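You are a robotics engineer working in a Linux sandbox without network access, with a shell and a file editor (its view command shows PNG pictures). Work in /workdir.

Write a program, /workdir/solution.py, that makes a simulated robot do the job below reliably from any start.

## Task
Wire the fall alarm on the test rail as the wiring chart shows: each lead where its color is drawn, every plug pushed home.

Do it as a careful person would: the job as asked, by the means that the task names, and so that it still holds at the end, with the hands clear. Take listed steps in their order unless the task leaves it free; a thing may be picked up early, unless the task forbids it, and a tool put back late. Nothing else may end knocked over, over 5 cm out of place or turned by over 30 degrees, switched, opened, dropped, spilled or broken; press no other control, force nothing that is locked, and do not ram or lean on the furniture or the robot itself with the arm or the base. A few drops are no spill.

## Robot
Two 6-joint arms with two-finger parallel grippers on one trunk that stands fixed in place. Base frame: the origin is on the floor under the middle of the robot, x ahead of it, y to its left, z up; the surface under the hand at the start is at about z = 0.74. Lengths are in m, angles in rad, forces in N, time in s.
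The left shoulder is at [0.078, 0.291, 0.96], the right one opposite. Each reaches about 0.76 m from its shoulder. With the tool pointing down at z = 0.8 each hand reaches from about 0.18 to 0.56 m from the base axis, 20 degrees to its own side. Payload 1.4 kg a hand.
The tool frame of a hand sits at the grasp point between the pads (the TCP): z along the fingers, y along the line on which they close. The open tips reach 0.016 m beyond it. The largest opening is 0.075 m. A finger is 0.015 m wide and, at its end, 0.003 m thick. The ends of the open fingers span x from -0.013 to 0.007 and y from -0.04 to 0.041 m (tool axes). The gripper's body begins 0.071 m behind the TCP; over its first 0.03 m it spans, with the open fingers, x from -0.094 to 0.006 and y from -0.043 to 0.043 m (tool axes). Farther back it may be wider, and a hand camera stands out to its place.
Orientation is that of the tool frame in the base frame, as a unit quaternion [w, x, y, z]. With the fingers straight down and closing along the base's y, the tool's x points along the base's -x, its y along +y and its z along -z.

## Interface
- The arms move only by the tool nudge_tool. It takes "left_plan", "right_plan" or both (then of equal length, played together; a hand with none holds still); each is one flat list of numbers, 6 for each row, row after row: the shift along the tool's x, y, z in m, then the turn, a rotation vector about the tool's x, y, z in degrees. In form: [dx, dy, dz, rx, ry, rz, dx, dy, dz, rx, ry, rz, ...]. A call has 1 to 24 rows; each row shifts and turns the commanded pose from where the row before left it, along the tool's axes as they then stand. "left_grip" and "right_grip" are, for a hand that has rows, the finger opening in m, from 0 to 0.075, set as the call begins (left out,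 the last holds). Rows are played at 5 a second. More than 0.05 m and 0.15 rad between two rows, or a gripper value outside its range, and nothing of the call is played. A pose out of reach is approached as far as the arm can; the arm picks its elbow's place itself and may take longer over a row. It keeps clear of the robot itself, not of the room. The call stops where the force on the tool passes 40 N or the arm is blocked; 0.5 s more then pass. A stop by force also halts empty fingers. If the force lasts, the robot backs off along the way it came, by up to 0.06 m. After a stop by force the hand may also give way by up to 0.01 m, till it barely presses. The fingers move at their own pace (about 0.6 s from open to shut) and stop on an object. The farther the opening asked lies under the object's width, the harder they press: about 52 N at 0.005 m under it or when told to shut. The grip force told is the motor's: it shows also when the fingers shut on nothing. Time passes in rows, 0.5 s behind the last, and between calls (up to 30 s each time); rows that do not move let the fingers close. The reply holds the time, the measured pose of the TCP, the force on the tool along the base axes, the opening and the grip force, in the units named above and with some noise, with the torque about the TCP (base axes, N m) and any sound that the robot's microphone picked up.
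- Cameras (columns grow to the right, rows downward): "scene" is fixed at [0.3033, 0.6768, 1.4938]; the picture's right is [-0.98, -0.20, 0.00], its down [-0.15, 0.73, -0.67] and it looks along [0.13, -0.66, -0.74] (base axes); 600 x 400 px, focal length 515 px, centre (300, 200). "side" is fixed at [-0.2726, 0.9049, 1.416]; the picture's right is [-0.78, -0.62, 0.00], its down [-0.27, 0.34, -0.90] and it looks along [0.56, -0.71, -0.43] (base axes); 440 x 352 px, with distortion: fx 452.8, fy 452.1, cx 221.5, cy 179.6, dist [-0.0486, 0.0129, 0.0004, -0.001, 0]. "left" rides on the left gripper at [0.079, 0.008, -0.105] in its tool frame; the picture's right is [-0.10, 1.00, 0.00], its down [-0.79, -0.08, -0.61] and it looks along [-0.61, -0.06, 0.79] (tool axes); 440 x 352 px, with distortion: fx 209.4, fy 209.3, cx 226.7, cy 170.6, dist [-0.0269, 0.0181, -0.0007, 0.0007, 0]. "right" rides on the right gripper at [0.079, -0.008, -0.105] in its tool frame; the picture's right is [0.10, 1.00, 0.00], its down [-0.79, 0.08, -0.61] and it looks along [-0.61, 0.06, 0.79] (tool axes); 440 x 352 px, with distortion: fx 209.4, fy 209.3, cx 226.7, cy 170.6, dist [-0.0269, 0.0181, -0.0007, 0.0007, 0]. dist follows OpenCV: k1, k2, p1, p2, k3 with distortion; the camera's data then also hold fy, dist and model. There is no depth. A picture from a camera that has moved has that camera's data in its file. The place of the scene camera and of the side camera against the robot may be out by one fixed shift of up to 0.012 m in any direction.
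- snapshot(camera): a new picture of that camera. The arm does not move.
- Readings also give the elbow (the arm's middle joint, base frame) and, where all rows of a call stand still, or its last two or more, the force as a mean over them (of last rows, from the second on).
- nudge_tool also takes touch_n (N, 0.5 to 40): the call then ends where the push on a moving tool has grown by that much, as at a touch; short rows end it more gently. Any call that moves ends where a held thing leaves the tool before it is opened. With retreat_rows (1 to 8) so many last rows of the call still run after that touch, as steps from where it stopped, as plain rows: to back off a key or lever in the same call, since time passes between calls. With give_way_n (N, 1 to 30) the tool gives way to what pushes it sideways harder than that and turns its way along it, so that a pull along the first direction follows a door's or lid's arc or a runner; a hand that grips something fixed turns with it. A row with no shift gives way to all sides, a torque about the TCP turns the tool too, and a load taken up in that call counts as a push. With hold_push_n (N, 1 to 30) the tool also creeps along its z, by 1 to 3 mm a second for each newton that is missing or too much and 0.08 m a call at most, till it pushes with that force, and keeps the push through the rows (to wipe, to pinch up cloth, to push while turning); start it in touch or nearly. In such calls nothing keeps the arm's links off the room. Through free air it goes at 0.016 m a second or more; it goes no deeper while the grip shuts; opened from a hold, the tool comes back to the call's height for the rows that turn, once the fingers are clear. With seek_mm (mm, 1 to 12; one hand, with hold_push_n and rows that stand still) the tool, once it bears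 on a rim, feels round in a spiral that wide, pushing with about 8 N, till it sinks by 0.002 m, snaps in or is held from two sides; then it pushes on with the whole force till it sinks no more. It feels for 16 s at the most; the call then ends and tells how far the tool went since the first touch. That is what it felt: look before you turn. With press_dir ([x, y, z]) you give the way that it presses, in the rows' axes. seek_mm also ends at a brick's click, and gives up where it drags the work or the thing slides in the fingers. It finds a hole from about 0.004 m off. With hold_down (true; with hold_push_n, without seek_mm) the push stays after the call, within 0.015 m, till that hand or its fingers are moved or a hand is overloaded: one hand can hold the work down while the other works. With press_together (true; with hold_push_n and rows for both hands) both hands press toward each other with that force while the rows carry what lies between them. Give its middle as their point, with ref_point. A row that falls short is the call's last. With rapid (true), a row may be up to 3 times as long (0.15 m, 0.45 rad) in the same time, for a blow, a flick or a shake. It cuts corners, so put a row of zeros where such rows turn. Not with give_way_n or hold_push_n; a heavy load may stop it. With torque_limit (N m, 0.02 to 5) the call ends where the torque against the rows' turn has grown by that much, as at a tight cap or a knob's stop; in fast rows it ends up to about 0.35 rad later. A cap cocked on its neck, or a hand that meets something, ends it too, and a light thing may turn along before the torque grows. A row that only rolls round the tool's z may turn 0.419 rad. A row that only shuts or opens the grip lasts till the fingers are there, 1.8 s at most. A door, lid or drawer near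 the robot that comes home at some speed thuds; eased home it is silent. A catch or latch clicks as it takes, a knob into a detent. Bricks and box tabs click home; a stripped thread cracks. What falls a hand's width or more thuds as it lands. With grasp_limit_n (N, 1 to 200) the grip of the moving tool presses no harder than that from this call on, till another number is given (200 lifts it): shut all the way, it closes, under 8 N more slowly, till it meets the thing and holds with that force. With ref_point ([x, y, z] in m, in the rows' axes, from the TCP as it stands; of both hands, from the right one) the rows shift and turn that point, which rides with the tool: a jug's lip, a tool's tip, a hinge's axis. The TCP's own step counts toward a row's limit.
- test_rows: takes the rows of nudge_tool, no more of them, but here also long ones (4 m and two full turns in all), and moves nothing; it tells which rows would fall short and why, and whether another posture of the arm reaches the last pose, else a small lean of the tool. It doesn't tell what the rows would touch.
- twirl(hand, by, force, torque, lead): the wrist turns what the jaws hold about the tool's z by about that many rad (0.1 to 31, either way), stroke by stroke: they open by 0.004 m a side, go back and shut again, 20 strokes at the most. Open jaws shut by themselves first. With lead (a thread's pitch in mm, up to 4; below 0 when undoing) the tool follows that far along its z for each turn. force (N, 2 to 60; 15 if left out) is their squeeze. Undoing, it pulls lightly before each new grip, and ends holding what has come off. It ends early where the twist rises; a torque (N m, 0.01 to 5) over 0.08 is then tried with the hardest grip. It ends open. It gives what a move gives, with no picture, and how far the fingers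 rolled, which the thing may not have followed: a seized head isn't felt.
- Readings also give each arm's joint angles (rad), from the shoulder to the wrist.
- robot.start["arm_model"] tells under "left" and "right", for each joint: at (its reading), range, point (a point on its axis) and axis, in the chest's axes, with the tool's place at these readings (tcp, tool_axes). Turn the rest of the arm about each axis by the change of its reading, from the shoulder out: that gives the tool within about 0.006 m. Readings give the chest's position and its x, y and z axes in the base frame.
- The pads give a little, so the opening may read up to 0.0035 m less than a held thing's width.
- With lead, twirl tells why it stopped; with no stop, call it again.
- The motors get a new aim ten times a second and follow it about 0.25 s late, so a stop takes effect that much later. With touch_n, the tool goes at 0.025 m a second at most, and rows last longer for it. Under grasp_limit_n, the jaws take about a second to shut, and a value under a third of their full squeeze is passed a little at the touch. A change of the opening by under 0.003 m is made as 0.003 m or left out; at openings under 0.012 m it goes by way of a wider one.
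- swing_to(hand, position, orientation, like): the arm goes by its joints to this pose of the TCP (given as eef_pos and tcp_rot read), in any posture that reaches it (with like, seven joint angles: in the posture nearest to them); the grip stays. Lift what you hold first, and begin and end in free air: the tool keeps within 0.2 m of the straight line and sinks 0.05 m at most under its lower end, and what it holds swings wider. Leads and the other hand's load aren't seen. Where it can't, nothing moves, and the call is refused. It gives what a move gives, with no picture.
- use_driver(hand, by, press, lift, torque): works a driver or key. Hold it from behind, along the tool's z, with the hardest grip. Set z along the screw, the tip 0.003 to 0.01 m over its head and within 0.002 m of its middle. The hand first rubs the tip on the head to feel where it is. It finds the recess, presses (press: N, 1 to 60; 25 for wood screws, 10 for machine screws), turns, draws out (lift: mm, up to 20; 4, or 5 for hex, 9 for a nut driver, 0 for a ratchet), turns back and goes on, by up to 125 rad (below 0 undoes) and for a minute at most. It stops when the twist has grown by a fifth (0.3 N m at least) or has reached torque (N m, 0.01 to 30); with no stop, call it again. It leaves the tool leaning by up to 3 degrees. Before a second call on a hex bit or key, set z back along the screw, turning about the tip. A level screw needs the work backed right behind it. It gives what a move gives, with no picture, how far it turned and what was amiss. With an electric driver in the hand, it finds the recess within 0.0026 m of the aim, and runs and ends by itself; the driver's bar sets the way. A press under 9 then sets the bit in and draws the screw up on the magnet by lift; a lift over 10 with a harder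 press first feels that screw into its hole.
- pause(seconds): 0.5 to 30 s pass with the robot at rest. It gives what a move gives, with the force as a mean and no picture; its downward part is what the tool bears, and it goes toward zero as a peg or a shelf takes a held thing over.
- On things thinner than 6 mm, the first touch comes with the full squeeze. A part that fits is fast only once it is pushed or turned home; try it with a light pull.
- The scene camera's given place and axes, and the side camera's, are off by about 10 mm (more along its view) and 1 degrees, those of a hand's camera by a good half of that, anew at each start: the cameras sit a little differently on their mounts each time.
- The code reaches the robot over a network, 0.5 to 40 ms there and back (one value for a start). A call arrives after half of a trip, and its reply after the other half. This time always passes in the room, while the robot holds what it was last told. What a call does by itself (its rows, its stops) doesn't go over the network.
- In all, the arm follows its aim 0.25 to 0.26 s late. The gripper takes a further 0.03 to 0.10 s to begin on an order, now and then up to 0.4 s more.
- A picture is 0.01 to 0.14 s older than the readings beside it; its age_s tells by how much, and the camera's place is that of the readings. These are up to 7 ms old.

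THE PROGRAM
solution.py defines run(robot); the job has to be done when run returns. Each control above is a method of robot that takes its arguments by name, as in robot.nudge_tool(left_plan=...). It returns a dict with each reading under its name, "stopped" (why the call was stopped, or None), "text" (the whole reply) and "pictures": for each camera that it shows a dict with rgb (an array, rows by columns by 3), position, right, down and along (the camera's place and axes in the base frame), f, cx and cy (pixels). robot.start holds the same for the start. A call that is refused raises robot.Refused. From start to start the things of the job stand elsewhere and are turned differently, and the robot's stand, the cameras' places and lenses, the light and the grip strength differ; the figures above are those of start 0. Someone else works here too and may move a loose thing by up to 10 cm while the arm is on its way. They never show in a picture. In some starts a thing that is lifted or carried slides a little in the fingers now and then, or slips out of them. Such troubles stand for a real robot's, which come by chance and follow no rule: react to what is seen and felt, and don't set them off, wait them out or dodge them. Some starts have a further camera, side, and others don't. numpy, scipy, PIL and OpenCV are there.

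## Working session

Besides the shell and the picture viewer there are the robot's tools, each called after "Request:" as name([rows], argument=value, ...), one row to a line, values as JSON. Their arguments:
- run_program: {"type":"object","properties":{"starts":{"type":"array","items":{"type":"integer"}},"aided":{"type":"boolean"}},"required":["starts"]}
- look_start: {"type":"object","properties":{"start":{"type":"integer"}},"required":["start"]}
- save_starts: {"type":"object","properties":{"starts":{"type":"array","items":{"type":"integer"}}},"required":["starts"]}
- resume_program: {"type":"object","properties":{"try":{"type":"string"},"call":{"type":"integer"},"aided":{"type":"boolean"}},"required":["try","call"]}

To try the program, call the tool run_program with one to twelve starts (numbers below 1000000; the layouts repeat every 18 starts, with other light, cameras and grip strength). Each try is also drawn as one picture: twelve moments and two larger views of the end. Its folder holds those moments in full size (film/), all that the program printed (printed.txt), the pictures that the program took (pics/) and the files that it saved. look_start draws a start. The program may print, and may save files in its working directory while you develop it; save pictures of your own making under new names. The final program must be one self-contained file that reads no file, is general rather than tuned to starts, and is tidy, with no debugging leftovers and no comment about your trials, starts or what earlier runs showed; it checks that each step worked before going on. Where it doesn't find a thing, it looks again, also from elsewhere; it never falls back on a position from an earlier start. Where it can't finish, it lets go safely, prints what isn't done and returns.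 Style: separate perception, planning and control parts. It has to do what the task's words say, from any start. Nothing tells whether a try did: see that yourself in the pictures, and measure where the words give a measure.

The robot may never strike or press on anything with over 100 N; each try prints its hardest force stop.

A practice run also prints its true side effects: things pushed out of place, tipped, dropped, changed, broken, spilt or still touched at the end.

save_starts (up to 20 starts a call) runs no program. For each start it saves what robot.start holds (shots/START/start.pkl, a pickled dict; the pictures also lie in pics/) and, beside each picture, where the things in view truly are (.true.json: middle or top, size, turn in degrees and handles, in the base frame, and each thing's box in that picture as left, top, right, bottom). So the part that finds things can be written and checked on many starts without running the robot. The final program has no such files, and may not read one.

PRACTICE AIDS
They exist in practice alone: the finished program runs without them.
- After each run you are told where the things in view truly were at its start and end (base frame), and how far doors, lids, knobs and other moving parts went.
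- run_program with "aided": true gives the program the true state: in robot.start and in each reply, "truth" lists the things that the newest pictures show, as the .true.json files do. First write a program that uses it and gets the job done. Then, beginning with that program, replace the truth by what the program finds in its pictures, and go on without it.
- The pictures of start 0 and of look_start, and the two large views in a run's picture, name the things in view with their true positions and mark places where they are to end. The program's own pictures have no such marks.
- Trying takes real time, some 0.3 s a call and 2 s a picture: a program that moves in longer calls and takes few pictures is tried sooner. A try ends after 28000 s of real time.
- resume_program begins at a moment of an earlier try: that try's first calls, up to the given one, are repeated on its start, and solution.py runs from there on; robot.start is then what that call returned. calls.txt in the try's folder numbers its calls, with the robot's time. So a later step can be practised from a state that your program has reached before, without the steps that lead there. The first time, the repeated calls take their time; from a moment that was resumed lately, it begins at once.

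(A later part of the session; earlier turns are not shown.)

```bash
cd /workdir; cat src/p7_job.py
```

```text
class Worker:
    """One arm with its camera, and what it can do with a plug."""

    # Where the pin aims, beside and above the socket's middle, on each try.
    AIMS = np.array([[0, 0], [0, 0], [0, 2], [0, -2], [2, 0], [-2, 0]]) / 1000
    # Forces ahead and down (N), stroke after stroke.
    STROKES = ((8, 3), (20, 6), (20, 10), (20, 15), (20, 10), (27, 12), (33, 14))
    LAST_STROKE = (17, 6)
    TOLERANCES = np.r_[0.003, 0.0007, 0.0007, np.radians([3, 1, 1])]
    EMPTY = 0.002           # fingers that shut farther than this hold nothing

    def __init__(self, arm, bench, planner):
        self.arm, self.hand, self.bench, self.planner = arm, arm.hand, bench, planner
        self.calibration = arm.calibration
        self.held = None        # the plug in the fingers, in the tool frame
        self.origin = None      # from where that plug has last been carried

    # ---- moving and looking ----

    def travel(self, goal, opening=None):
        """Go to a tool pose by a way through free air."""
        points = hand_points(max(self.arm.width, opening or 0))
        if self.held:
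            points = np.vstack([points, place(self.held.pose, plug_points(self.held.colour))])
        for _ in range(1 if self.held else 2):
            if self.arm.follow(self.planner.route(self.hand, self.arm.joints, goal, points), opening=opening, still=5):
                return
            self.check_grip()
        raise Failure(f"the {self.hand} arm is blocked")

    def move(self, goal, **options):
        """Go straight to a tool pose."""
        if not self.arm.follow(self.arm.line(goal), **options):
            self.check_grip()
            raise Failure(f"the {self.hand} arm was stopped")

    def look(self):
        view, blockers = self.arm.picture(), self.bench.blockers()
        if self.held:
            blockers.append((plug_parts() + [pin_part(self.held.colour)], self.arm.tool() @ self.held.pose))
        before = self.arm.tool()  #DBG
        self.calibration.locate(view, blockers)
        view.hidden = self.bench.hidden(view)
        log("   look", self.hand, len(view.marks), difference(before, self.arm.tool()) * S)  #DBG
        return view

    def check_grip(self):
        if self.held and self.arm.width < self.EMPTY:
            self.held = None
            raise Failure("the plug has slipped out")

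    def check_held(self):
        """Measure the plug in the fingers anew."""
        self.check_grip()
        view = self.look()
        before = self.held  #DBG
        self.held = measure_held(view, self.held)
        log("   held", difference(before.pose, self.held.pose) * S, "misfit %.2f width %.4f" % (self.held.misfit, self.arm.width))  #DBG
        return view

    def tip_from(self, frame):
        """Where the tip of the held plug is, as a step from a frame."""
        return difference(frame, self.arm.tool() @ tip_of(self.held))

    def tool_for(self, tip):
        return tip @ inverse(tip_of(self.held))

    def holds_body(self):
        return self.arm.width > BODY_WIDTH - 0.003

    def can_push(self, socket):
        return self.holds_body() and self.planner.can_push(self.hand, self.held, socket)

    # ---- picking up and laying down ----

    def look_at(self, frame):
        """Look steeply down on a place, and take in what lies there."""
        self.travel(self.planner.lookout_over(self.hand, frame), PICK_OPENING)
        view = self.look()
        self.bench.note(view)
        return view

    def look_over(self, plug):
        """Find a plug anew from above. Gives the plug as it lies now, and the view."""
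        self.bench.forget(plug)
        view = self.look_at(plug.pose)
        seen = self.bench.nearest(plug, 0.04)
        if seen is None:
            raise Failure("the plug is no longer where it was")
        return seen, view

    def pick_up(self, plug, grip, overview):
        """Take a lying plug and lift it. With the view from above, the one from its end tells its height and slope."""
        self.travel(grip.tool(plug.pose, PICK_OPENING, HOVER), PICK_OPENING)
        view = self.look()
        self.calibration.settle(overview)
        seen = fit_resting([overview, view], plug)
        log("   seen", difference(plug.pose, seen.pose) * S, "misfit %.2f" % seen.misfit)  #DBG
        if seen.misfit > 0.22:
            seen = plug if plug.misfit < 0.13 else None
        if seen is None or self.planner.grip_room(grip, seen.pose, margin=-0.05) < -0.003:
            raise Failure("the plug does not lie as it seemed to")
        self.origin = self.take(seen, grip, view).pose
        view = self.lift(plug)
        if grip.fit_for_work and self.held.misfit < 0.5 and shows_pin(view, self.held):
            log("   REVERSED")  #DBG
            self.held.pose = self.held.pose @ spin(z=180)

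    def lift(self, plug):
        """Lift the plug that has just been taken, out from under other leads, and measure it in the fingers."""
        self.bench.forget(plug)
        if self.bench.is_crossed(plug):
            self.shed()
        rise = CARRY_Z - (self.arm.tool() @ self.held.pose)[2, 3]
        self.move(shift(0, 0, max(rise, 0.02)) @ self.arm.tool(), pace=0.02)
        return self.check_held()

    def shed(self):
        """Draw the held plug back with its pin pointing down, so that leads that lie across it slide off."""
        self.move(self.planner.way_out(self.hand, self.held, self.arm.tool()), pace=0.01, still=2)

    def take(self, guess, grip, view):
        """Come down on a plug, watching it on the way, and close the fingers. Gives it as it lay."""
        above = self.arm.tool()
        try:
            self.move(grip.tool(refine(view, guess).pose, PICK_OPENING, 0.022), pace=0.01)
            plug = refine(self.look(), guess)
            for height in (0.018, 0.016):
                error = difference(self.arm.tool(), grip.tool(plug.pose, PICK_OPENING, height))
                if abs(error[1]) > 0.002 or np.linalg.norm(error[3:]) > 0.04:
                    log("   correct", error * S)  #DBG
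                    self.move(self.arm.tool() @ step(error), pace=0.004, still=3)
            self.move(grip.tool(plug.pose, PICK_OPENING), pace=0.004)
            plug = refine(self.look(), plug)
            log("   hand off", (inverse(plug.pose) @ self.arm.tool() - inverse(plug.pose) @ grip.tool(plug.pose, PICK_OPENING))[:3, 3] * 1e3)  #DBG
            self.sink(plug, grip)
            self.close_on(plug, grip)
        except Failure:
            self.arm.grip(PICK_OPENING)
            self.move(above, pace=0.02)
            self.bench.note(self.look())
            raise
        return plug

    def sink(self, plug, grip):
        """Make sure that the fingertips reach down to the plug's axis."""
        goal = grip.tool(plug.pose, BODY_WIDTH)
        gap = self.arm.tool()[2, 3] - goal[2, 3]
        if gap > 0.0015:
            self.move(shift(0, 0, -min(gap, 0.006)) @ self.arm.tool(), still=2)
        if place(self.arm.tool(), FINGER_TIP)[2] > max(plug.pose[2, 3] + 0.002, place(goal, FINGER_TIP)[2] + 0.004):
            raise Tangled("the fingers are held up")

    def close_on(self, plug, grip):
        """Shut the fingers on a plug. Where they jam on its edges, lean the hand and shut them again."""
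        for other in [grip] + self.planner.leaning_grips(grip, plug.pose):
            if other is not grip:
                log("   lean", other.lean)  #DBG
                self.arm.grip(PICK_OPENING)
                self.move(other.tool(plug.pose, PICK_OPENING), pace=0.004, still=2)
            held = Plug(plug.colour, between_pads(inverse(self.arm.tool()) @ plug.pose))
            self.arm.grip(0)
            log("   closed %.4f" % self.arm.width, held.pose[:3, 3] * 1e3)  #DBG
            if self.arm.width < (self.EMPTY if grip.along else BODY_WIDTH - 0.003):
                raise Failure("the fingers have missed the plug")
            if self.arm.width < BODY_WIDTH:
                self.held = held
                return
        raise Tangled("the fingers do not close flat on the plug")

    def set_down(self, rest):
        """Carry the held plug to a place and lower it onto the table. Gives where it has come to lie."""
        log("  lay down at", place(inverse(self.calibration.rail()), rest[:3, 3]) * 1e3, "%.0f" % heading(rest))  #DBG
        try:
            self.travel(shift(0, 0, CARRY_Z - LYING_Z) @ rest @ inverse(levelled(self.held.pose)))
        except Failure:
            if not self.held:
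                raise
            rest = laid_flat(self.arm.tool() @ self.held.pose)
        self.check_held()
        tool = rest @ inverse(levelled(self.held.pose))
        lowest = place(tool, hand_points(PICK_OPENING))[:, 2].min()
        tool = shift(0, 0, max(TABLE_Z + 0.002 - lowest, 0.001)) @ tool
        if self.arm.follow(self.arm.line(shift(0, 0, 0.025) @ tool), pace=0.015, still=0):
            self.arm.follow(self.arm.line(tool), pace=0.005)
        plug, self.held = Plug(self.held.colour, rest, 0.1, 0.5), None
        self.bench.lying.append(plug)
        return plug

    def lay_down(self, takers, tried):
        """Leave the held plug on the table, where the hands named will find it easy to take."""
        self.set_down(self.planner.place_to_leave(self.hand, self.held, self.origin, takers, tried))
        self.bench.note(self.let_go(shift(0, 0, HOVER + 0.015)))

    def regrip(self, tried):
        """Set the held plug down, loosen the fingers, and tilt the hand over into the work grip."""
        rest = None
        if self.holds_body() and not is_flipped(self.held.pose):
            rest = self.planner.place_to_regrip(self.hand, self.held, self.origin, tried)
        if rest is None:
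            raise Failure("the plug has to be taken in another grip")
        log("  REGRIP")  #DBG
        plug, grip = self.set_down(rest), Grip(self.hand)
        try:
            self.arm.grip(LOOSE_OPENING)
            self.move(grip.tool(plug.pose, LOOSE_OPENING), pace=0.004)
            plug.pose = plug.pose @ shift(measure_slide(self.look(), plug), 0, 0)
            self.move(grip.tool(plug.pose, LOOSE_OPENING), pace=0.004)
            self.close_on(plug, grip)
        except Failure:
            self.bench.note(self.let_go(shift(0, 0, HOVER + 0.015)))
            raise
        self.origin = plug.pose
        self.lift(plug)

    def tug(self, grip, stretch, goal):
        """Take a stretch of lead from the table and draw it to the goal."""
        tool = shift(0, 0, -0.004) @ grip.tool(stretch, PICK_OPENING)
        self.travel(shift(0, 0, HOVER) @ tool, PICK_OPENING)
        try:
            self.move(shift(0, 0, 0.015) @ tool, pace=0.015, still=0)
            self.move(tool, pace=0.004)
            self.arm.grip(self.EMPTY)
            log("   tug width %.4f" % self.arm.width)  #DBG
            self.move(shift(0, 0, 0.012) @ tool, pace=0.01, still=0)
            self.move(grip.tool(goal, PICK_OPENING, 0.006), pace=0.01)
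        finally:
            self.bench.note(self.let_go(shift(0, 0, HOVER + 0.015)))

    def let_go(self, away):
        """Open the fingers, shift the hand away and look at what it has left."""
        self.held = None
        self.arm.grip(PICK_OPENING)
        self.move(away @ self.arm.tool(), pace=0.02)
        return self.look()

    # ---- plugging in ----

    def deliver(self, socket, tried):
        """Bring the held plug into its socket. It is taken anew where it does not sit right in the fingers."""
        for regrips_left in (3, 2, 1, 0):
            if self.can_push(socket) and self.plug_in(socket):
                return
            if regrips_left:
                self.regrip(tried)
        raise Failure("the plug does not stay right in the fingers")

    def plug_in(self, socket):
        """Carry the held plug to its socket, push it home and let go. False where it has moved in the fingers."""
        for aim in self.AIMS:
            mouth = self.bench.socket(socket)
            self.travel(self.tool_for(mouth @ shift(-RUN_IN - 0.01, 0, CARRY_Z - mouth[2, 3])))
            self.origin = self.arm.tool() @ self.held.pose
            self.check_held()
            if not self.can_push(socket):
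                return False
            self.line_up(socket, aim)
            if self.push(socket, self.STROKES) or not self.draw_back(socket):
                self.leave(socket)
                return True
        raise Failure("the plug does not find its socket")

    def press_home(self, socket):
        """Take hold of a plug that stands out of its socket, and push it again.

        One that will not snap home most likely pinches a lead. It is drawn out, and stays in the fingers.
        """
        plug = Plug(self.bench.seated[socket], self.bench.home(socket) @ shift(-self.bench.proud[socket], 0, 0))
        grip, was_home = Grip(self.hand), socket in self.bench.snapped
        self.travel(shift(-0.012, 0, HOVER) @ grip.tool(plug.pose, PICK_OPENING), PICK_OPENING)
        self.take(plug, grip, self.look())
        self.bench.vacate(socket)
        self.push(socket, self.STROKES[:3] if was_home else self.STROKES)
        self.arm.snapped |= was_home
        if self.arm.snapped or not self.draw_back(socket):
            self.leave(socket)

    def line_up(self, socket, aim):
        """Lead the pin along the socket's axis, measuring and correcting, until its tip has entered."""
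        def mouth(depth):
            return self.bench.socket(socket) @ shift(depth, *aim)

        def creep(depth, **options):
            self.arm.follow([self.arm.small_step(mouth(depth), tip_of(self.held), self.TOLERANCES)], **options)
            log("   at", depth, self.tip_from(mouth(0)) * S, self.arm.force)  #DBG

        self.move(self.tool_for(mouth(-RUN_IN)), pace=0.01)
        log("   at -18", self.tip_from(mouth(0)) * S)  #DBG
        for depth in (-0.014, -0.011, -0.008, -0.006, -0.005, -0.004):
            if depth in (-0.014, -0.008):
                self.check_held()
            error = self.tip_from(mouth(0))
            if depth > -0.010 and error[0] > -0.011 and np.hypot(*error[1:3]) < 0.0008:
                break
            creep(depth, pace=0.004, still=3)
        self.check_grip()
        creep(min(0.006, PIN_LENGTH[self.held.colour] / 3), pace=0.0012, still=1)

    def stroke(self, mouth, feed, force, down):
        """One stroke along a socket's axis; with a feed below zero it pulls. False if stopped."""
        depth, beside = self.tip_from(mouth)[:2]
        free = self.arm.stroke(self.tool_for(mouth @ shift(depth, beside, 0)), tip_of(self.held)[:3, 3],
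                               mouth[:3, 0] * np.sign(feed), abs(feed), force, down)
        log("   push", force, down, self.tip_from(mouth) * S, "room %.1f" % (1e3 * self.planner.clearance(place(self.arm.tool(), hand_points(BODY_WIDTH)))))  #DBG
        self.check_grip()
        return free

    def push(self, socket, strokes):
        """Push the pin in, harder from stroke to stroke, until it snaps. False where it may have missed the hole."""
        mouth, length = self.bench.socket(socket), PIN_LENGTH[self.held.colour]
        self.arm.snapped = False
        least = length / 4 - 0.0025
        for forces in strokes:
            free = self.stroke(mouth, np.clip(length - 0.002 - self.tip_from(mouth)[0], 0.004, 0.012), *forces)
            if self.arm.snapped:
                self.stroke(mouth, 0.003, *self.LAST_STROKE)
                return True
            tip = self.tip_from(mouth)
            if tip[0] < least or np.hypot(*tip[1:3]) > 0.006:
                return False
            if tip[0] > 0.005 and abs(tip[2]) > 0.003 and forces == self.STROKES[0]:
                log("   caught")  #DBG
                self.held.pose = tipped(self.held, -tip[2])
            least = max(least, 0.005)
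            if not free and self.planner.clearance(place(self.arm.tool(), hand_points(BODY_WIDTH))) < 0.003:
                break
        return self.tip_from(mouth)[0] > 0.004 + length / 3

    def draw_back(self, socket):
        """Take the pin back from a socket, out of it if need be. False where it sticks fast."""
        mouth = self.bench.socket(socket)
        for force in (4, 12, 20, 20, 26):
            if self.tip_from(mouth)[0] > 0.002:
                self.stroke(mouth, -0.012, force, 0)
        if self.tip_from(mouth)[0] > 0.004:
            return False
        self.arm.relax()
        self.move(shift(*-mouth[:3, 0] * (0.04 + self.tip_from(mouth)[0])) @ self.arm.tool(), pace=0.01, still=2)
        self.origin = self.arm.tool() @ self.held.pose
        self.shed()
        return True

    def leave(self, socket):
        """Let go of a plug in a socket, and see whether it is home."""
        self.arm.relax()
        colour, gap = self.held.colour, PIN_LENGTH[self.held.colour] - self.tip_from(self.bench.socket(socket))[0]
        self.bench.seat(socket, colour, self.arm.snapped, None if self.arm.snapped else gap)
        log("  left", socket, "snapped" if self.arm.snapped else "NOT SNAPPED")  #DBG
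        view = self.let_go(shift(-0.012, 0, HOVER))
        self.bench.note_socket(view, socket, colour, PLAIN_GAP)
        self.bench.note(view)


# ======================================================================================
# The job
# ======================================================================================

class Job:
    """Finds the rail, the chart and the plugs, and then joins one plug after the other to its socket."""

    SIDE = {"left": 1, "right": -1}
    # Places of the TCP: x, y to the hand's own side, z, tilt.
    PARKED = (0.27, 0.42, 1.0, 0)
    LOOKOUTS = [(0.34, 0.15, 0.93, 25), (0.34, 0.04, 0.93, 25), (0.29, 0.10, 0.92, 0),
                (0.29, 0.33, 0.92, 0), (0.34, 0.32, 0.93, 25)]
    SPARE_LOOKOUTS = [(0.36, 0.20, 0.92, 35), (0.36, 0.10, 0.92, 35), (0.33, 0.0, 0.95, 30), (0.31, 0.24, 0.94, 18)]
    WIDE_SEARCH = dict(reach=(0.14, 0.04), depths=np.arange(-0.07, 0.071, 0.01), rolls=(-4, -2, 0, 2, 4),
                       yaws=(-8, -4, 0, 4, 8))
    NARROW_SEARCH = dict(reach=(0.02, 0.02), depths=(-0.01, 0, 0.01), rolls=(-1.5, 0, 1.5), yaws=(0,))
    MOST_STEPS, MOST_PRESSES = 90, 3

    def __init__(self, robot):
        self.calibration = Calibration(robot.start, {hand: Chain(robot.start, hand) for hand in HANDS})
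        self.bench = Bench(self.calibration)
        self.planner = Planner(self.calibration, self.bench)
        self.workers = {hand: Worker(Arm(robot, hand, self.calibration), self.bench, self.planner) for hand in HANDS}
        self.wiring = None
        self.parked = set()
        self.history = []           # each setback, with the plug that it befell
        self.presses = Counter()    # socket: how often its plug has been pushed again

    def lookout(self, hand, x, y, z, tilt):
        return hand_pose([x, self.SIDE[hand] * y, z], tilt=tilt)

    def park(self, hand):
        if hand not in self.parked:
            self.workers[hand].travel(self.lookout(hand, *self.PARKED))
            self.parked.add(hand)

    def use(self, hand):
        """The worker of this hand, with the other one out of its way."""
        self.park(HANDS[1 - HANDS.index(hand)])
        self.parked.discard(hand)
        return self.workers[hand]

    # ---- getting to know the bench ----

    def survey(self):
        """Gauge both arms on the rail, read the chart and find the plugs."""
        views = []
        for hand in HANDS:
            views += self.find_rail(self.use(hand))
            self.wiring = self.wiring or self.find_wiring(self.workers[hand])
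        if not self.wiring:
            raise Failure("the wiring chart cannot be read")
        for view in views:
            self.calibration.settle(view)
            self.bench.note(view)

    def find_rail(self, worker):
        """Look about until the rail has been found in two pictures at least. Gives all the views taken."""
        views, located = [], 0
        for lookouts in (self.LOOKOUTS, self.SPARE_LOOKOUTS):
            for lookout in lookouts:
                worker.move(self.lookout(worker.hand, *lookout), opening=WIDE_OPEN, still=5)
                views.append(worker.arm.picture())
            self.calibration.find_mount(views)
            for view in sorted(views[-len(lookouts):], key=lambda view: -view.read_pose[0, 2]):
                search = (self.WIDE_SEARCH, self.NARROW_SEARCH, self.NARROW_SEARCH, None)[min(located, 3)]
                located += self.calibration.locate(view, search=search)
            log("survey", worker.hand, [len(view.marks) for view in views], self.calibration.state[:4] * 1000)  #DBG
            if located >= 2:
                return views
        raise Failure(f"the {worker.hand} hand's camera does not find the rail")

    def find_wiring(self, worker):
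        for y, z, tilt in ((0.12, 1.02, 46), (0.03, 1.0, 52), (0.2, 1.04, 42)):
            worker.travel(self.lookout(worker.hand, self.calibration.rail()[0, 3] - 0.08, y, z, tilt))
            wiring = read_chart(worker.look(), self.calibration.rail())
            log("chart", wiring)  #DBG
            if wiring:
                return wiring
        return None

    def setbacks(self, plug):
        """What has gone wrong with a plug at the place where it now lies."""
        return [failure for failure, other in self.history
                if other.colour == plug.colour and distance(other.pose, plug.pose) < 0.03]

    def tried(self, colour):
        """The places where something has gone wrong with a plug of this colour."""
        return [plug.pose for _, plug in self.history if plug.colour == colour]

    def next_job(self):
        """The plug and socket to join next. Where none is known, or only a hopeless one, the table is searched."""
        job = self.planner.next_job(self.wiring, self.setbacks)
        hands = sorted(HANDS, key=lambda hand: hand in self.parked)
        for hand, lookout in itertools.product(hands, self.LOOKOUTS + self.SPARE_LOOKOUTS * (job is None)):
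            if job and len(self.setbacks(job[0])) % 4 != 3:
                break
            worker = self.use(hand)
            worker.travel(self.lookout(hand, *lookout), WIDE_OPEN)
            self.bench.note(worker.look())
            job = self.planner.next_job(self.wiring, self.setbacks)
        return job

    def inspect(self):
        """Look at every socket once more."""
        for hand in sorted(HANDS, key=lambda hand: hand in self.parked):
            worker, rail = self.use(hand), self.calibration.rail()
            for y in (0.11, 0.32):
                worker.travel(hand_pose(place(rail, [-0.06, self.SIDE[hand] * y, 0.13]), tilt=10), WIDE_OPEN)
                view = worker.look()
                known = [plug.colour for plug in self.bench.lying]
                for socket, colour in enumerate(self.wiring):
                    in_view = abs(SOCKET_Y[socket] - self.SIDE[hand] * y) < 0.1
                    if in_view and (socket in self.bench.seated or colour not in known):
                        self.bench.note_socket(view, socket, colour, LEAST_GAP)

    # ---- the whole ----

    def join(self, plug, socket):
        """One step toward getting this plug into this socket."""
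        hands, setbacks = self.planner.plugging_hands(socket), self.setbacks(plug)
        grip = self.planner.choose_grip(plug, hands, setbacks)
        log("JOIN", plug.colour, socket, place(inverse(self.calibration.rail()), plug.pose[:3, 3]) * 1e3, "%.0f" % heading(plug.pose), "t=%.0f" % max(w.arm.reply["clock"] for w in self.workers.values()))  #DBG
        plug, overview = self.use(grip.hand if grip else hand_over(plug.pose)).look_over(plug)
        grip = self.planner.choose_grip(plug, hands, setbacks)
        log("  over", place(inverse(self.calibration.rail()), plug.pose[:3, 3]) * 1e3, "%.0f misfit %.2f" % (heading(plug.pose), plug.misfit), grip and tuple(vars(grip).values()))  #DBG
        last = type(setbacks[-1]) if setbacks else None
        if grip is None or last is Tangled or (len(setbacks) > 1 and last is not Tugged):
            self.shift_by_lead(plug, plug.pose @ shift(-0.06, 0, 0))
        if grip is None:
            raise Failure("the plug is out of reach")
        worker = self.use(grip.hand)
        try:
            worker.pick_up(plug, grip, overview)
            if grip.hand not in hands:
                raise Failure("the plug has to be taken by the other hand")
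            worker.deliver(socket, self.tried(plug.colour))
        finally:
            if worker.held:
                worker.lay_down(hands, self.tried(plug.colour))

    def shift_by_lead(self, plug, behind):
        """Draw a plug into the open by its lead. Returns only where the lead cannot be reached."""
        plan = self.planner.plan_tug(plug.colour, plug.pose, behind, self.tried(plug.colour))
        log("TUG", plug.colour, plan and (tuple(vars(plan[0]).values()), plan[1][:2, 3] * 1e3, plan[2][:2, 3] * 1e3))  #DBG
        if plan:
            grip, stretch, goal = plan
            worker = self.use(grip.hand)
            worker.tug(grip, stretch, goal)
            self.bench.forget(plug)
            worker.look_at(goal @ inverse(stretch) @ plug.pose)
            raise Tugged("the plug had to be drawn out by its lead")

    def seek(self):
        """Bring out a plug that no view makes out, by the lead where that is likely to end."""
        missing = [colour for socket, colour in enumerate(self.wiring) if socket not in self.bench.seated]
        for colour in self.planner.dice.permutation(missing)[:1]:
            frame = self.planner.hiding_place(colour)
            log("SEEK", colour, None if frame is None else frame[:2, 3] * 1e3)  #DBG
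            if frame is None:
                raise Failure(f"the {colour} lead is nowhere to be seen")
            self.use(hand_over(frame)).look_at(frame)
            if all(plug.colour != colour for plug in self.bench.lying):
                self.shift_by_lead(Plug(colour, frame), frame)

    def press_again(self, socket):
        self.presses[socket] += 1
        log("PRESS", socket, self.bench.proud[socket])  #DBG
        hands = self.planner.plugging_hands(socket)
        self.use(hands[(self.presses[socket] - 1) % len(hands)]).press_home(socket)

    def to_press(self):
        return [socket for socket in self.bench.proud if self.presses[socket] < self.MOST_PRESSES]

    def work(self):
        self.survey()
        for _ in range(self.MOST_STEPS):
            job = None
            try:
                if self.to_press():
                    self.press_again(self.to_press()[0])
                elif len(self.bench.seated) < len(SOCKET_Y):
                    job = self.next_job()
                    if job:
                        self.join(*job)
                    else:
                        self.inspect()
                        self.seek()
                else:
                    self.inspect()
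                    if len(self.bench.seated) == len(SOCKET_Y) and not self.to_press():
                        return
            except (Failure, np.linalg.LinAlgError, cv2.error) as failure:
                log("FAILURE", failure)  #DBG
                if job:
                    self.history.append((failure, job[0]))

    def left_to_do(self):
        """What is not done, in words."""
        return [f"the plug in socket {socket + 1} is not home" if socket in self.bench.seated
                else f"socket {socket + 1} has no plug" for socket in range(len(SOCKET_Y))
                if socket not in self.bench.seated or socket in self.bench.proud]

    def withdraw(self):
        for hand, worker in self.workers.items():
            if worker.held:
                worker.let_go(shift(-0.012, 0, HOVER))
            self.park(hand)


def run(robot):
    job = Job(robot)
    for task in (job.work, job.withdraw):
        try:
            task()
        except Failure as failure:
            print("Stopped:", failure)
    if job.left_to_do():
        print("Not done:", "; ".join(job.left_to_do()))
    print("failures", [(str(f)[-22:], p.colour) for f, p in job.history], dict(job.presses), "t=%.0f" % max(w.arm.reply["clock"] for w in job.workers.values()))  #DBG
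```

```bash
cd /workdir; cat src/p5_planning.py
```

```text
# ======================================================================================
# Planning
# ======================================================================================

PICK_OPENING = 0.027
LOOSE_OPENING = 0.018   # the fingers slide on a plug, but do not let it swing round
WORK_TILT = 40          # the fingers point forward by this much, so that the palm passes over the units
GRIP_BACK = 0.002       # the fingertips close this far behind the body's middle, to stay clear of the units
FLATTEST_TILT = 44      # any more, and the camera would touch the table
HOVER = 0.045           # height above a grasp from which the hand looks and comes down
CARRY_Z = 0.818         # a plug carried this high passes over the seated ones
RUN_IN = 0.018          # the straight way to a socket is short, so that the plug sweeps no lead along
LEAD_REACH = 0.28       # how far from its mate a plug may be put down
TUG_LENGTH = 0.08
LEANS = (0, 6, -6, 12, -12, 17, -17, 22, -22, 28, -28)


def hand_pose(position, yaw=0.0, tilt=0.0, lean=0.0):
    """Tool pose with the fingers down, tilted toward the heading and leaning about it (degrees)."""
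    return shift(*position) @ spin(z=yaw) @ spin(x=lean) @ spin(y=-tilt) @ spin(y=180)


def hand_points(opening):
    """Points on the outside of the fingers, the palm and the camera (tool frame)."""
    zs = np.linspace(-0.07, FINGER[0, 0], 18)
    near, far, thick = (np.interp(zs, FINGER[::-1, 0], xs[::-1]) for xs in (FINGER[:, 1], FINGER_BACK, FINGER[:, 3]))
    fingers = [np.c_[near + share * (far - near), side * (opening / 2 + thick), zs]
               for side in (1, -1) for share in np.linspace(0, 1, 5)]
    palm = [[x, side * y, z] for x, y in PALM for side in (1, -1) for z in (-0.071, -0.09, -0.12, -0.16)]
    camera = [corners([0.059, -y, -0.128], [0.099, y, -0.088]) for y in (0.011, 0.031)]
    return np.vstack(fingers + palm + camera)


def plug_points(colour):
    half = np.array([BODY_LENGTH, BODY_WIDTH, BODY_WIDTH]) / 2
    return np.vstack([corners(-half, half), [half[0] + PIN_LENGTH[colour], 0, 0]])


def hand_over(frame):
    """The hand on whose side a place lies."""
    return HANDS[int(frame[1, 3] < 0)]


def laid_flat(plug):
    """The pose of a plug that is put straight down on the table."""
    return shift(*plug[:2, 3], LYING_Z) @ spin(z=heading(plug))


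def is_flipped(held):
    """Whether the fingers point at the tail of the plug in them, and not at its pin."""
    return held[0, 0] > 0


def levelled(held):
    """A plug's pose in the fingers once it is set on the table, which rights one that has tipped too far."""
    tilt = np.degrees(np.arctan(-held[2, 0] / held[0, 0]))
    return shift(*held[:3, 3]) @ spin(y=min(FLATTEST_TILT - tilt, 0)) @ pose(held[:3, :3])


def box_distance(points, low, high):
    """Least distance of points from a box; below zero where some are inside."""
    beyond = np.maximum(np.subtract(low, points), np.subtract(points, high))
    return (np.linalg.norm(np.maximum(beyond, 0), axis=-1) + np.minimum(beyond.max(-1), 0)).min()


@dataclass(frozen=True)
class Grip:
    """A way to take a lying plug by its sides."""
    hand: str
    tilt: float = WORK_TILT
    lean: float = 0.0
    flip: float = 0.0       # 180 where the fingers point at the plug's tail
    along: float = 0.0      # how far from the body's middle toward the pin the fingertips close

    @property
    def fit_for_work(self):
        return self.tilt == WORK_TILT and not self.flip and not self.along

    def tool(self, plug, opening, height=0.0):
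        """Tool pose with the fingertips round the plug and just clear of the table, or that much farther back."""
        frame = upright(plug) @ shift(self.along, 0, 0) @ spin(z=self.flip)
        tilt = min(self.tilt, FLATTEST_TILT - np.degrees(np.arcsin(frame[2, 0])))
        frame = frame @ spin(x=self.lean)
        tool = hand_pose([-GRIP_BACK * self.fit_for_work, 0, 0], tilt=tilt) @ shift(*-FINGER_TIP)
        half = np.array([FINGER[0, 1], opening / 2 + FINGER[0, 3], 0])
        lowest = place(frame @ tool, FINGER_TIP + corners(-half, half))[:, 2].min()
        floor = TABLE_Z + np.clip(frame[2, 3] - LYING_Z, -0.002, np.inf if self.fit_for_work else 0.001)
        floor += 0.0025 * max(1 - abs(self.lean) / 20, 0.2)
        return frame @ shift(0, 0, height + (floor - lowest) / frame[2, 2]) @ tool

    def sweep(self, plug):
        """Points that the hand passes through as it comes down on the plug."""
        return np.vstack([place(self.tool(plug, PICK_OPENING, height), hand_points(PICK_OPENING))
                          for height in np.linspace(0, HOVER, 4)])


class Planner:
    """Chooses plugs, grips, resting places and routes."""

    UNIT_DEPTH = 0.07
    DOME = ([0.005, -0.305, 0], [0.055, -0.255, 0.09])
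    STAND = ([-0.3, -0.45, 0.0], [0.17, 0.45, 0.92])

    def __init__(self, calibration, bench):
        self.calibration, self.bench = calibration, bench
        self.dice = np.random.default_rng(0)

    def clearance(self, points):
        """Least distance of points from the units, the seated plugs and the robot's stand."""
        boxes = [([0, middle - width / 2, -0.05], [self.UNIT_DEPTH, middle + width / 2, top])
                 for middle, width, top in UNITS] + [self.DOME]
        boxes += [([-BODY_LENGTH - TAIL_LENGTH, SOCKET_Y[index] - 0.008, -0.008], [0, SOCKET_Y[index] + 0.008, 0.008])
                  for index in self.bench.seated]
        low, high = np.array(boxes).transpose(1, 0, 2)[:, :, None]
        return min(box_distance(place(inverse(self.calibration.rail()), points), low, high),
                   box_distance(points, *self.STAND))

    def lead_clearance(self, points):
        """Least distance of points from the stiff stretch of lead behind each seated plug."""
        local = place(inverse(self.calibration.rail()), points)
        return min((box_distance(local, [-0.068, y - 0.006, -0.015], [-0.04, y + 0.006, 0.003])
                    for y in SOCKET_Y[list(self.bench.seated)]), default=np.inf)

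    def reach(self, hand, tool, margin=0.06):
        """Joint angles for a tool pose well inside the arm's range, or None."""
        joints, reached = self.calibration.joints_for(hand, tool, self.calibration.chains[hand].zero, margin)
        return joints if reached and joints[2] > 0.55 + 5 * margin else None

    # ---- which plug, which hand ----

    def next_job(self, wiring, setbacks):
        """The plug and socket to join next.

        A lead that is begun is finished; leads on top or near the rail come before others. Of a lead's plugs, the
        one nearer to the rail or to the stand is first. No plug should hang in the way of those still to be taken.
        """
        to_rail = inverse(self.calibration.rail())
        sockets = [socket for socket in range(len(wiring)) if socket not in self.bench.seated]
        hands = {socket: self.plugging_hands(socket) for socket in sockets}
        spaces = {plug: place(to_rail, self.space_needed(plug)) for plug in self.bench.lying}
        buried = {colour: 0.9 * self.bench.lies_under(colour) for colour in PIN_LENGTH}
        log("   under", [colour for colour in buried if buried[colour]])  #DBG

        def cost(job):
            plug, socket = job
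            total = 2 * doubt(plug) + 0.6 * len(setbacks(plug))
            if self.direct_grip(plug.pose, hands[socket]):
                bar = [-0.075, SOCKET_Y[socket] - 0.008, -0.04], [0, SOCKET_Y[socket] + 0.008, 0.008]
                total += sum(np.clip(2 - box_distance(space, *bar) / 0.008, 0, 2)
                             for other, space in spaces.items() if other is not plug)
            else:
                total += 0.7
            if self.bench.loose(plug.colour) == 2:
                pair = [other.pose for other in self.bench.lying if other.colour == plug.colour]
                total += (0.3 - 8 * max(place(to_rail, other[:3, 3])[0] for other in pair) + buried[plug.colour]
                          + 0.4 * (self.off_middle(plug.pose) < max(map(self.off_middle, pair)))
                          + 2 * distance(plug.pose @ shift(-0.1, 0, 0), self.bench.socket(socket)))
            return total

        return min(((plug, socket) for plug in self.bench.lying for socket in sockets if wiring[socket] == plug.colour),
                   key=cost, default=None)

    def off_middle(self, frame):
        """How far a place lies from the line midway between the rail and the stand."""
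        return abs(frame[0, 3] - (self.calibration.rail()[0, 3] + self.STAND[1][0]) / 2)

    def space_needed(self, plug):
        """Points of a lying plug and of the hand that will take it."""
        grip = self.direct_grip(plug.pose, HANDS) or Grip(HANDS[0], tilt=20)
        return np.vstack([place(plug.pose, plug_points(plug.colour)), grip.sweep(plug.pose)])

    def plugging_hands(self, socket):
        """The hands that can push a plug into this socket, the nearer one first."""
        hands = HANDS if self.bench.socket(socket)[1, 3] > 0 else HANDS[::-1]
        tool = self.bench.home(socket) @ hand_pose([-0.009, 0, 0.011], tilt=WORK_TILT)
        return [hands[0]] + [hand for hand in hands[1:] if self.reach(hand, tool) is not None]

    def can_push(self, hand, held, socket):
        """Whether a hand holds a plug well, and such that it has the room and the reach to push it home."""
        tool = self.bench.home(socket) @ inverse(held.pose)
        along, _, up = place(inverse(held.pose), FINGER_TIP)
        points = place(tool, hand_points(BODY_WIDTH))
        return (held.misfit < 0.65 and not is_flipped(held.pose) and held.pose[2, 0] > np.sin(np.radians(27))
                and along > -0.011 and up < 0.006 and self.reach(hand, tool, 0.025) is not None
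                and self.clearance(points) > 0.001 and points[:, 2].min() > TABLE_Z + 0.005)

    def grip_room(self, grip, plug, margin=0.06):
        """How much room the hand has as it takes the plug this way; far below zero where it is out of reach."""
        points = grip.sweep(plug)
        room = self.clearance(points)
        if room > -0.01 and all(self.reach(grip.hand, grip.tool(plug, PICK_OPENING, height), margin) is not None
                                for height in (0, HOVER)):
            return min(room, max(self.lead_clearance(points), 0) + 0.0025)
        return -1.0

    def direct_grip(self, plug, hands, leans=LEANS[:9]):
        """The least leaning grip in which one of these hands can take a plug and push it in at once, or None."""
        grips = (Grip(hand, lean=lean) for lean in leans for hand in hands)
        return next((grip for grip in grips if self.grip_room(grip, plug) > 0.003), None)

    def choose_grip(self, plug, hands, setbacks):
        """The best grip on a plug, if possible a direct one. After setbacks, other grips get their turn."""
        places = {0.0: 0, -0.012: 5, BODY_LENGTH / 2 + PIN_LENGTH[plug.colour] / 2 + 0.003: 5}

        def trouble(grip):
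            detour = 7 + grip.flip / 60 + (grip.tilt / 20 if grip.along else abs(grip.tilt - 20) / 80)
            if grip.hand in hands and not grip.flip and grip.along <= 0:
                detour = 0 if grip.fit_for_work else detour - 4
            return (grip.lean / 8) ** 2 / 2 + places[grip.along] + detour

        grips = [Grip(*choice) for choice in itertools.product(
            dict.fromkeys([*hands, *HANDS]), (WORK_TILT, 20, 0), LEANS, (0, 180), places)]
        costs = {grip: trouble(grip) + 3 * max(len(setbacks) - 2, 0) * self.dice.random() for grip in grips}
        best, least = None, np.inf
        for grip in sorted(grips, key=costs.get):
            if costs[grip] >= least:
                break
            room = self.grip_room(grip, plug.pose)
            total = costs[grip] + (max(0.005 - room, 0) / 0.0015) ** 2
            if room > 0 and total < least:
                best, least = grip, total
        return best

    def leaning_grips(self, grip, plug):
        """Like grips for a plug that stands on an edge, with the hand leaning to either side."""
        roll = (np.degrees(np.arctan2(plug[2, 1], plug[2, 2])) + 45) % 90 - 45
        first = np.copysign(19, -roll if grip.flip else roll)
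        grips = [replace(grip, lean=lean) for lean in (first, -first) if abs(lean - grip.lean) > 8]
        return [other for other in grips if self.grip_room(other, plug, margin=0) > 0.001]

    def lookout_over(self, hand, frame):
        """A tool pose from which the camera looks steeply down on a place."""
        for tilt in (3, 15, 30, 45):
            tool = hand_pose(frame[:3, 3], yaw=0, tilt=tilt) @ shift(0, 0, -0.14)
            tool[0, 3] = max(tool[0, 3], self.STAND[1][0] + 0.07)
            tool[2, 3] = max(tool[2, 3], TABLE_Z + 0.145)
            if self.reach(hand, tool) is not None:
                break
        return tool

    def way_out(self, hand, held, tool):
        """Where to take the tool so that leads slide off the plug in it: back, with the pin pointing down."""
        start = tool @ held.pose
        for back, dip in sorted(itertools.product((0.07, 0.045, 0.02), (40, 20, 0)), key=lambda way: -way[0] - way[1] / 900):
            rise = 0.005 + (BODY_LENGTH / 2 + PIN_LENGTH[held.colour]) * np.sin(np.radians(dip))
            tools = [shift(0, 0, share * rise) @ start @ shift(-share * back, 0, 0) @ spin(y=share * dip)
                     @ inverse(held.pose) for share in (1 / 3, 2 / 3, 1)]
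            points = np.vstack([place(tool, hand_points(BODY_WIDTH)) for tool in tools])
            if (self.clearance(points) > 0.004 and points[:, 2].min() > TABLE_Z
                    and all(self.reach(hand, tool, 0) is not None for tool in tools)):
                log("   way out", back, dip)  #DBG
                return tools[-1]
        return tool

    # ---- shifting a plug on the table ----

    def unrest(self, colour, rest, origin, tried):
        """How bad a place is for a plug that comes from the origin: crowded, on leads, far from its mate, or tried."""
        mates = [self.bench.home(index) for index, own in self.bench.seated.items() if own == colour]
        others = [other for other in self.bench.lying if distance(other.pose, origin) > 0.015]
        mates = mates or [other.pose for other in others if other.colour == colour]
        spine = patch(-0.035, 0.045, 0)[::10]
        gaps = [np.linalg.norm(place(rest, spine)[:, None] - place(other.pose, spine), axis=2).min()
                for other in others if distance(other.pose, rest) < 0.13]
        return (sum(3 * max(1 - gap / 0.045, 0) for gap in gaps)
                + sum(40 * max(distance(rest, mate) - LEAD_REACH, 0) for mate in mates)
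                + sum(0.6 * max(1 - distance(rest, frame) / 0.06, 0) for frame in tried)
                + 6 * self.bench.clutter(place(rest, patch(-0.03, 0.045, 0.016)), but=colour))

    def resting_places(self, hand, held, origin, tried):
        """The places where a hand can set its plug down, the best first: near to its origin, and in the open."""
        def cost(rest):
            return (10 * distance(rest, origin) + abs(wrap(heading(rest) - heading(origin))) / 90
                    + abs(heading(rest)) / 200 + self.unrest(held.colour, rest, origin, tried))

        rail = self.calibration.rail()
        ys = place(inverse(rail), origin[:3, 3])[1] + np.arange(-0.2, 0.201, 0.025)
        rests = [shift(*place(rail, [x, y, 0])[:2], LYING_Z) @ spin(z=angle) for y in ys
                 for x in (-0.05, -0.07, -0.09, -0.115, -0.14, -0.17, -0.2) for angle in range(-180, 180, 15)]
        for rest in sorted(rests, key=cost)[:800]:
            tool = rest @ inverse(levelled(held.pose))
            if (self.clearance(place(tool, hand_points(PICK_OPENING))) > 0.008
                    and all(self.reach(hand, shift(0, 0, height) @ tool) is not None for height in (0, HOVER))):
                yield rest

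    def place_to_regrip(self, hand, held, origin, tried):
        """Where a hand can set its plug down and tilt over into the work grip, or None."""
        return next((rest for rest in self.resting_places(hand, held, origin, tried)
                     if all(self.grip_room(Grip(hand), rest @ spin(z=swing)) > 0.006 for swing in (-6, 6))), None)

    def place_to_leave(self, hand, held, origin, takers, tried):
        """Where a hand can leave its plug, so that a taker gets a direct grip on it once the lead has sprung back."""
        def sprung(rest, swing):
            return rest @ step(0.35 * difference(rest, laid_flat(origin))) @ spin(z=swing)

        second_best = None
        for rest in self.resting_places(hand, held, origin, tried):
            if all(self.direct_grip(frame, takers, LEANS[:3]) for frame in (sprung(rest, -12), sprung(rest, 12), rest)):
                return rest
            if second_best is None and distance(rest, origin) > 0.04:
                second_best = rest
        return laid_flat(origin) if second_best is None else second_best

    def hiding_place(self, colour):
        """Where a plug that cannot be made out most likely lies: where its lead looks thick, or nears an edge."""
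        lead = self.bench.leads[colour] > 0.5
        thickness = cv2.distanceTransform(lead.astype(np.uint8), cv2.DIST_L2, 5)[lead] * TABLE_CELL
        known = [plug.pose for plug in self.bench.lying if plug.colour == colour]
        known += [self.bench.home(index) for index, own in self.bench.seated.items() if own == colour]
        places = [(100 * min(thick, 0.008) + 3 * self.off_middle(shift(*cell)) + 0.3 * self.dice.random(), shift(*cell))
                  for cell, thick in zip(TABLE_GRID[lead], thickness)
                  if all(distance(shift(*cell), frame) > 0.06 for frame in known)]
        return max(places, key=lambda entry: entry[0], default=(0, None))[1]

    def plan_tug(self, colour, plug, behind, tried):
        """How to draw a plug into the open by its lead: a grip, the stretch to take, and where to bring that.

        The lead is taken near a place behind the plug. None where no stretch of it can be reached.
        """
        def awkwardness(stretch):
            return (10 * distance(stretch, behind) + 0.2 * self.dice.random()
                    + 10 * self.bench.clutter(place(stretch, patch(-0.012, 0.012, 0.02)), but=colour))

        def badness(way):
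            along = way[:3, 3] @ (stretch - plug)[:3, 3] / (TUG_LENGTH * distance(stretch, plug))
            return 10 * self.off_middle(way @ plug) - along + self.unrest(colour, way @ plug, plug, tried) / 2

        ways = [shift(TUG_LENGTH * np.cos(angle), TUG_LENGTH * np.sin(angle), 0) for angle in np.arange(18) * np.pi / 9]
        hands = HANDS if plug[1, 3] > 0 else HANDS[::-1]
        stretches = [stretch for stretch in self.bench.stretches(colour) if 0.04 < distance(stretch, plug) < 0.2]
        for stretch in sorted(stretches, key=awkwardness):
            grips = [Grip(hand, tilt, flip=flip) for tilt in (0, 20) for hand in hands for flip in (0, 180)]
            grips = [grip for grip in grips if self.grip_room(grip, stretch) > 0.003]
            for way, grip in itertools.product(sorted(ways, key=badness)[:4], grips):
                half = shift(*way[:3, 3] / 2)
                if all(self.grip_room(grip, part @ stretch) > 0.003 for part in (half, way)):
                    return grip, stretch, way @ stretch
        return None

    # ---- routes ----

    def straight(self, hand, start, end):
        """Joint path on which the TCP runs straight between two postures."""
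        first, last = (self.calibration.tool(hand, joints) for joints in (start, end))
        count = int(np.ceil(max(distance(first, last) / 0.04, np.abs(end - start).max() / 0.2, 1)))
        path = []
        for share in np.arange(1, count) / count:
            joints = start + (end - start) * share
            tool = self.calibration.tool(hand, joints)
            tool[:3, 3] = first[:3, 3] + (last[:3, 3] - first[:3, 3]) * share
            on_line, reached = self.calibration.joints_for(hand, tool, joints)
            path.append(on_line if reached else joints)
        return path + [end]

    def route(self, hand, start, goal, points):
        """Joint path to a tool pose that keeps these points of the hand clear of the rail and the table."""
        def solve(tool):
            return self.calibration.joints_for(hand, tool, self.calibration.chains[hand].zero)[0]

        def room(postures):
            swept = np.vstack([place(self.calibration.tool(hand, joints), points) for joints in postures])
            return min(self.clearance(swept), swept[:, 2].min() - TABLE_Z - 0.035)

        ends, end = [self.calibration.tool(hand, start), goal], solve(goal)
        wanted = min(0.018, room([start, end]) - 0.002)
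        best = None
        for back, rise in ((0, None), (0, 0.0), (0.03, 0.0), (0, 0.04), (0.05, 0.04), (0.02, 0.09), (0.02, 0.15)):
            top = max(tool[2, 3] for tool in ends) + (rise or 0)
            vias = [] if rise is None else [solve(shift(-back, 0, top - tool[2, 3]) @ tool) for tool in ends]
            stops = [start, *vias, end]
            path = [joints for pair in zip(stops, stops[1:]) for joints in self.straight(hand, *pair)]
            found = room([between for a, b in zip([start] + path, path) for between in ((a + b) / 2, b)])
            if best is None or found > best[0]:
                best = found, path
            if found >= wanted:
                break
        return best[1]
```

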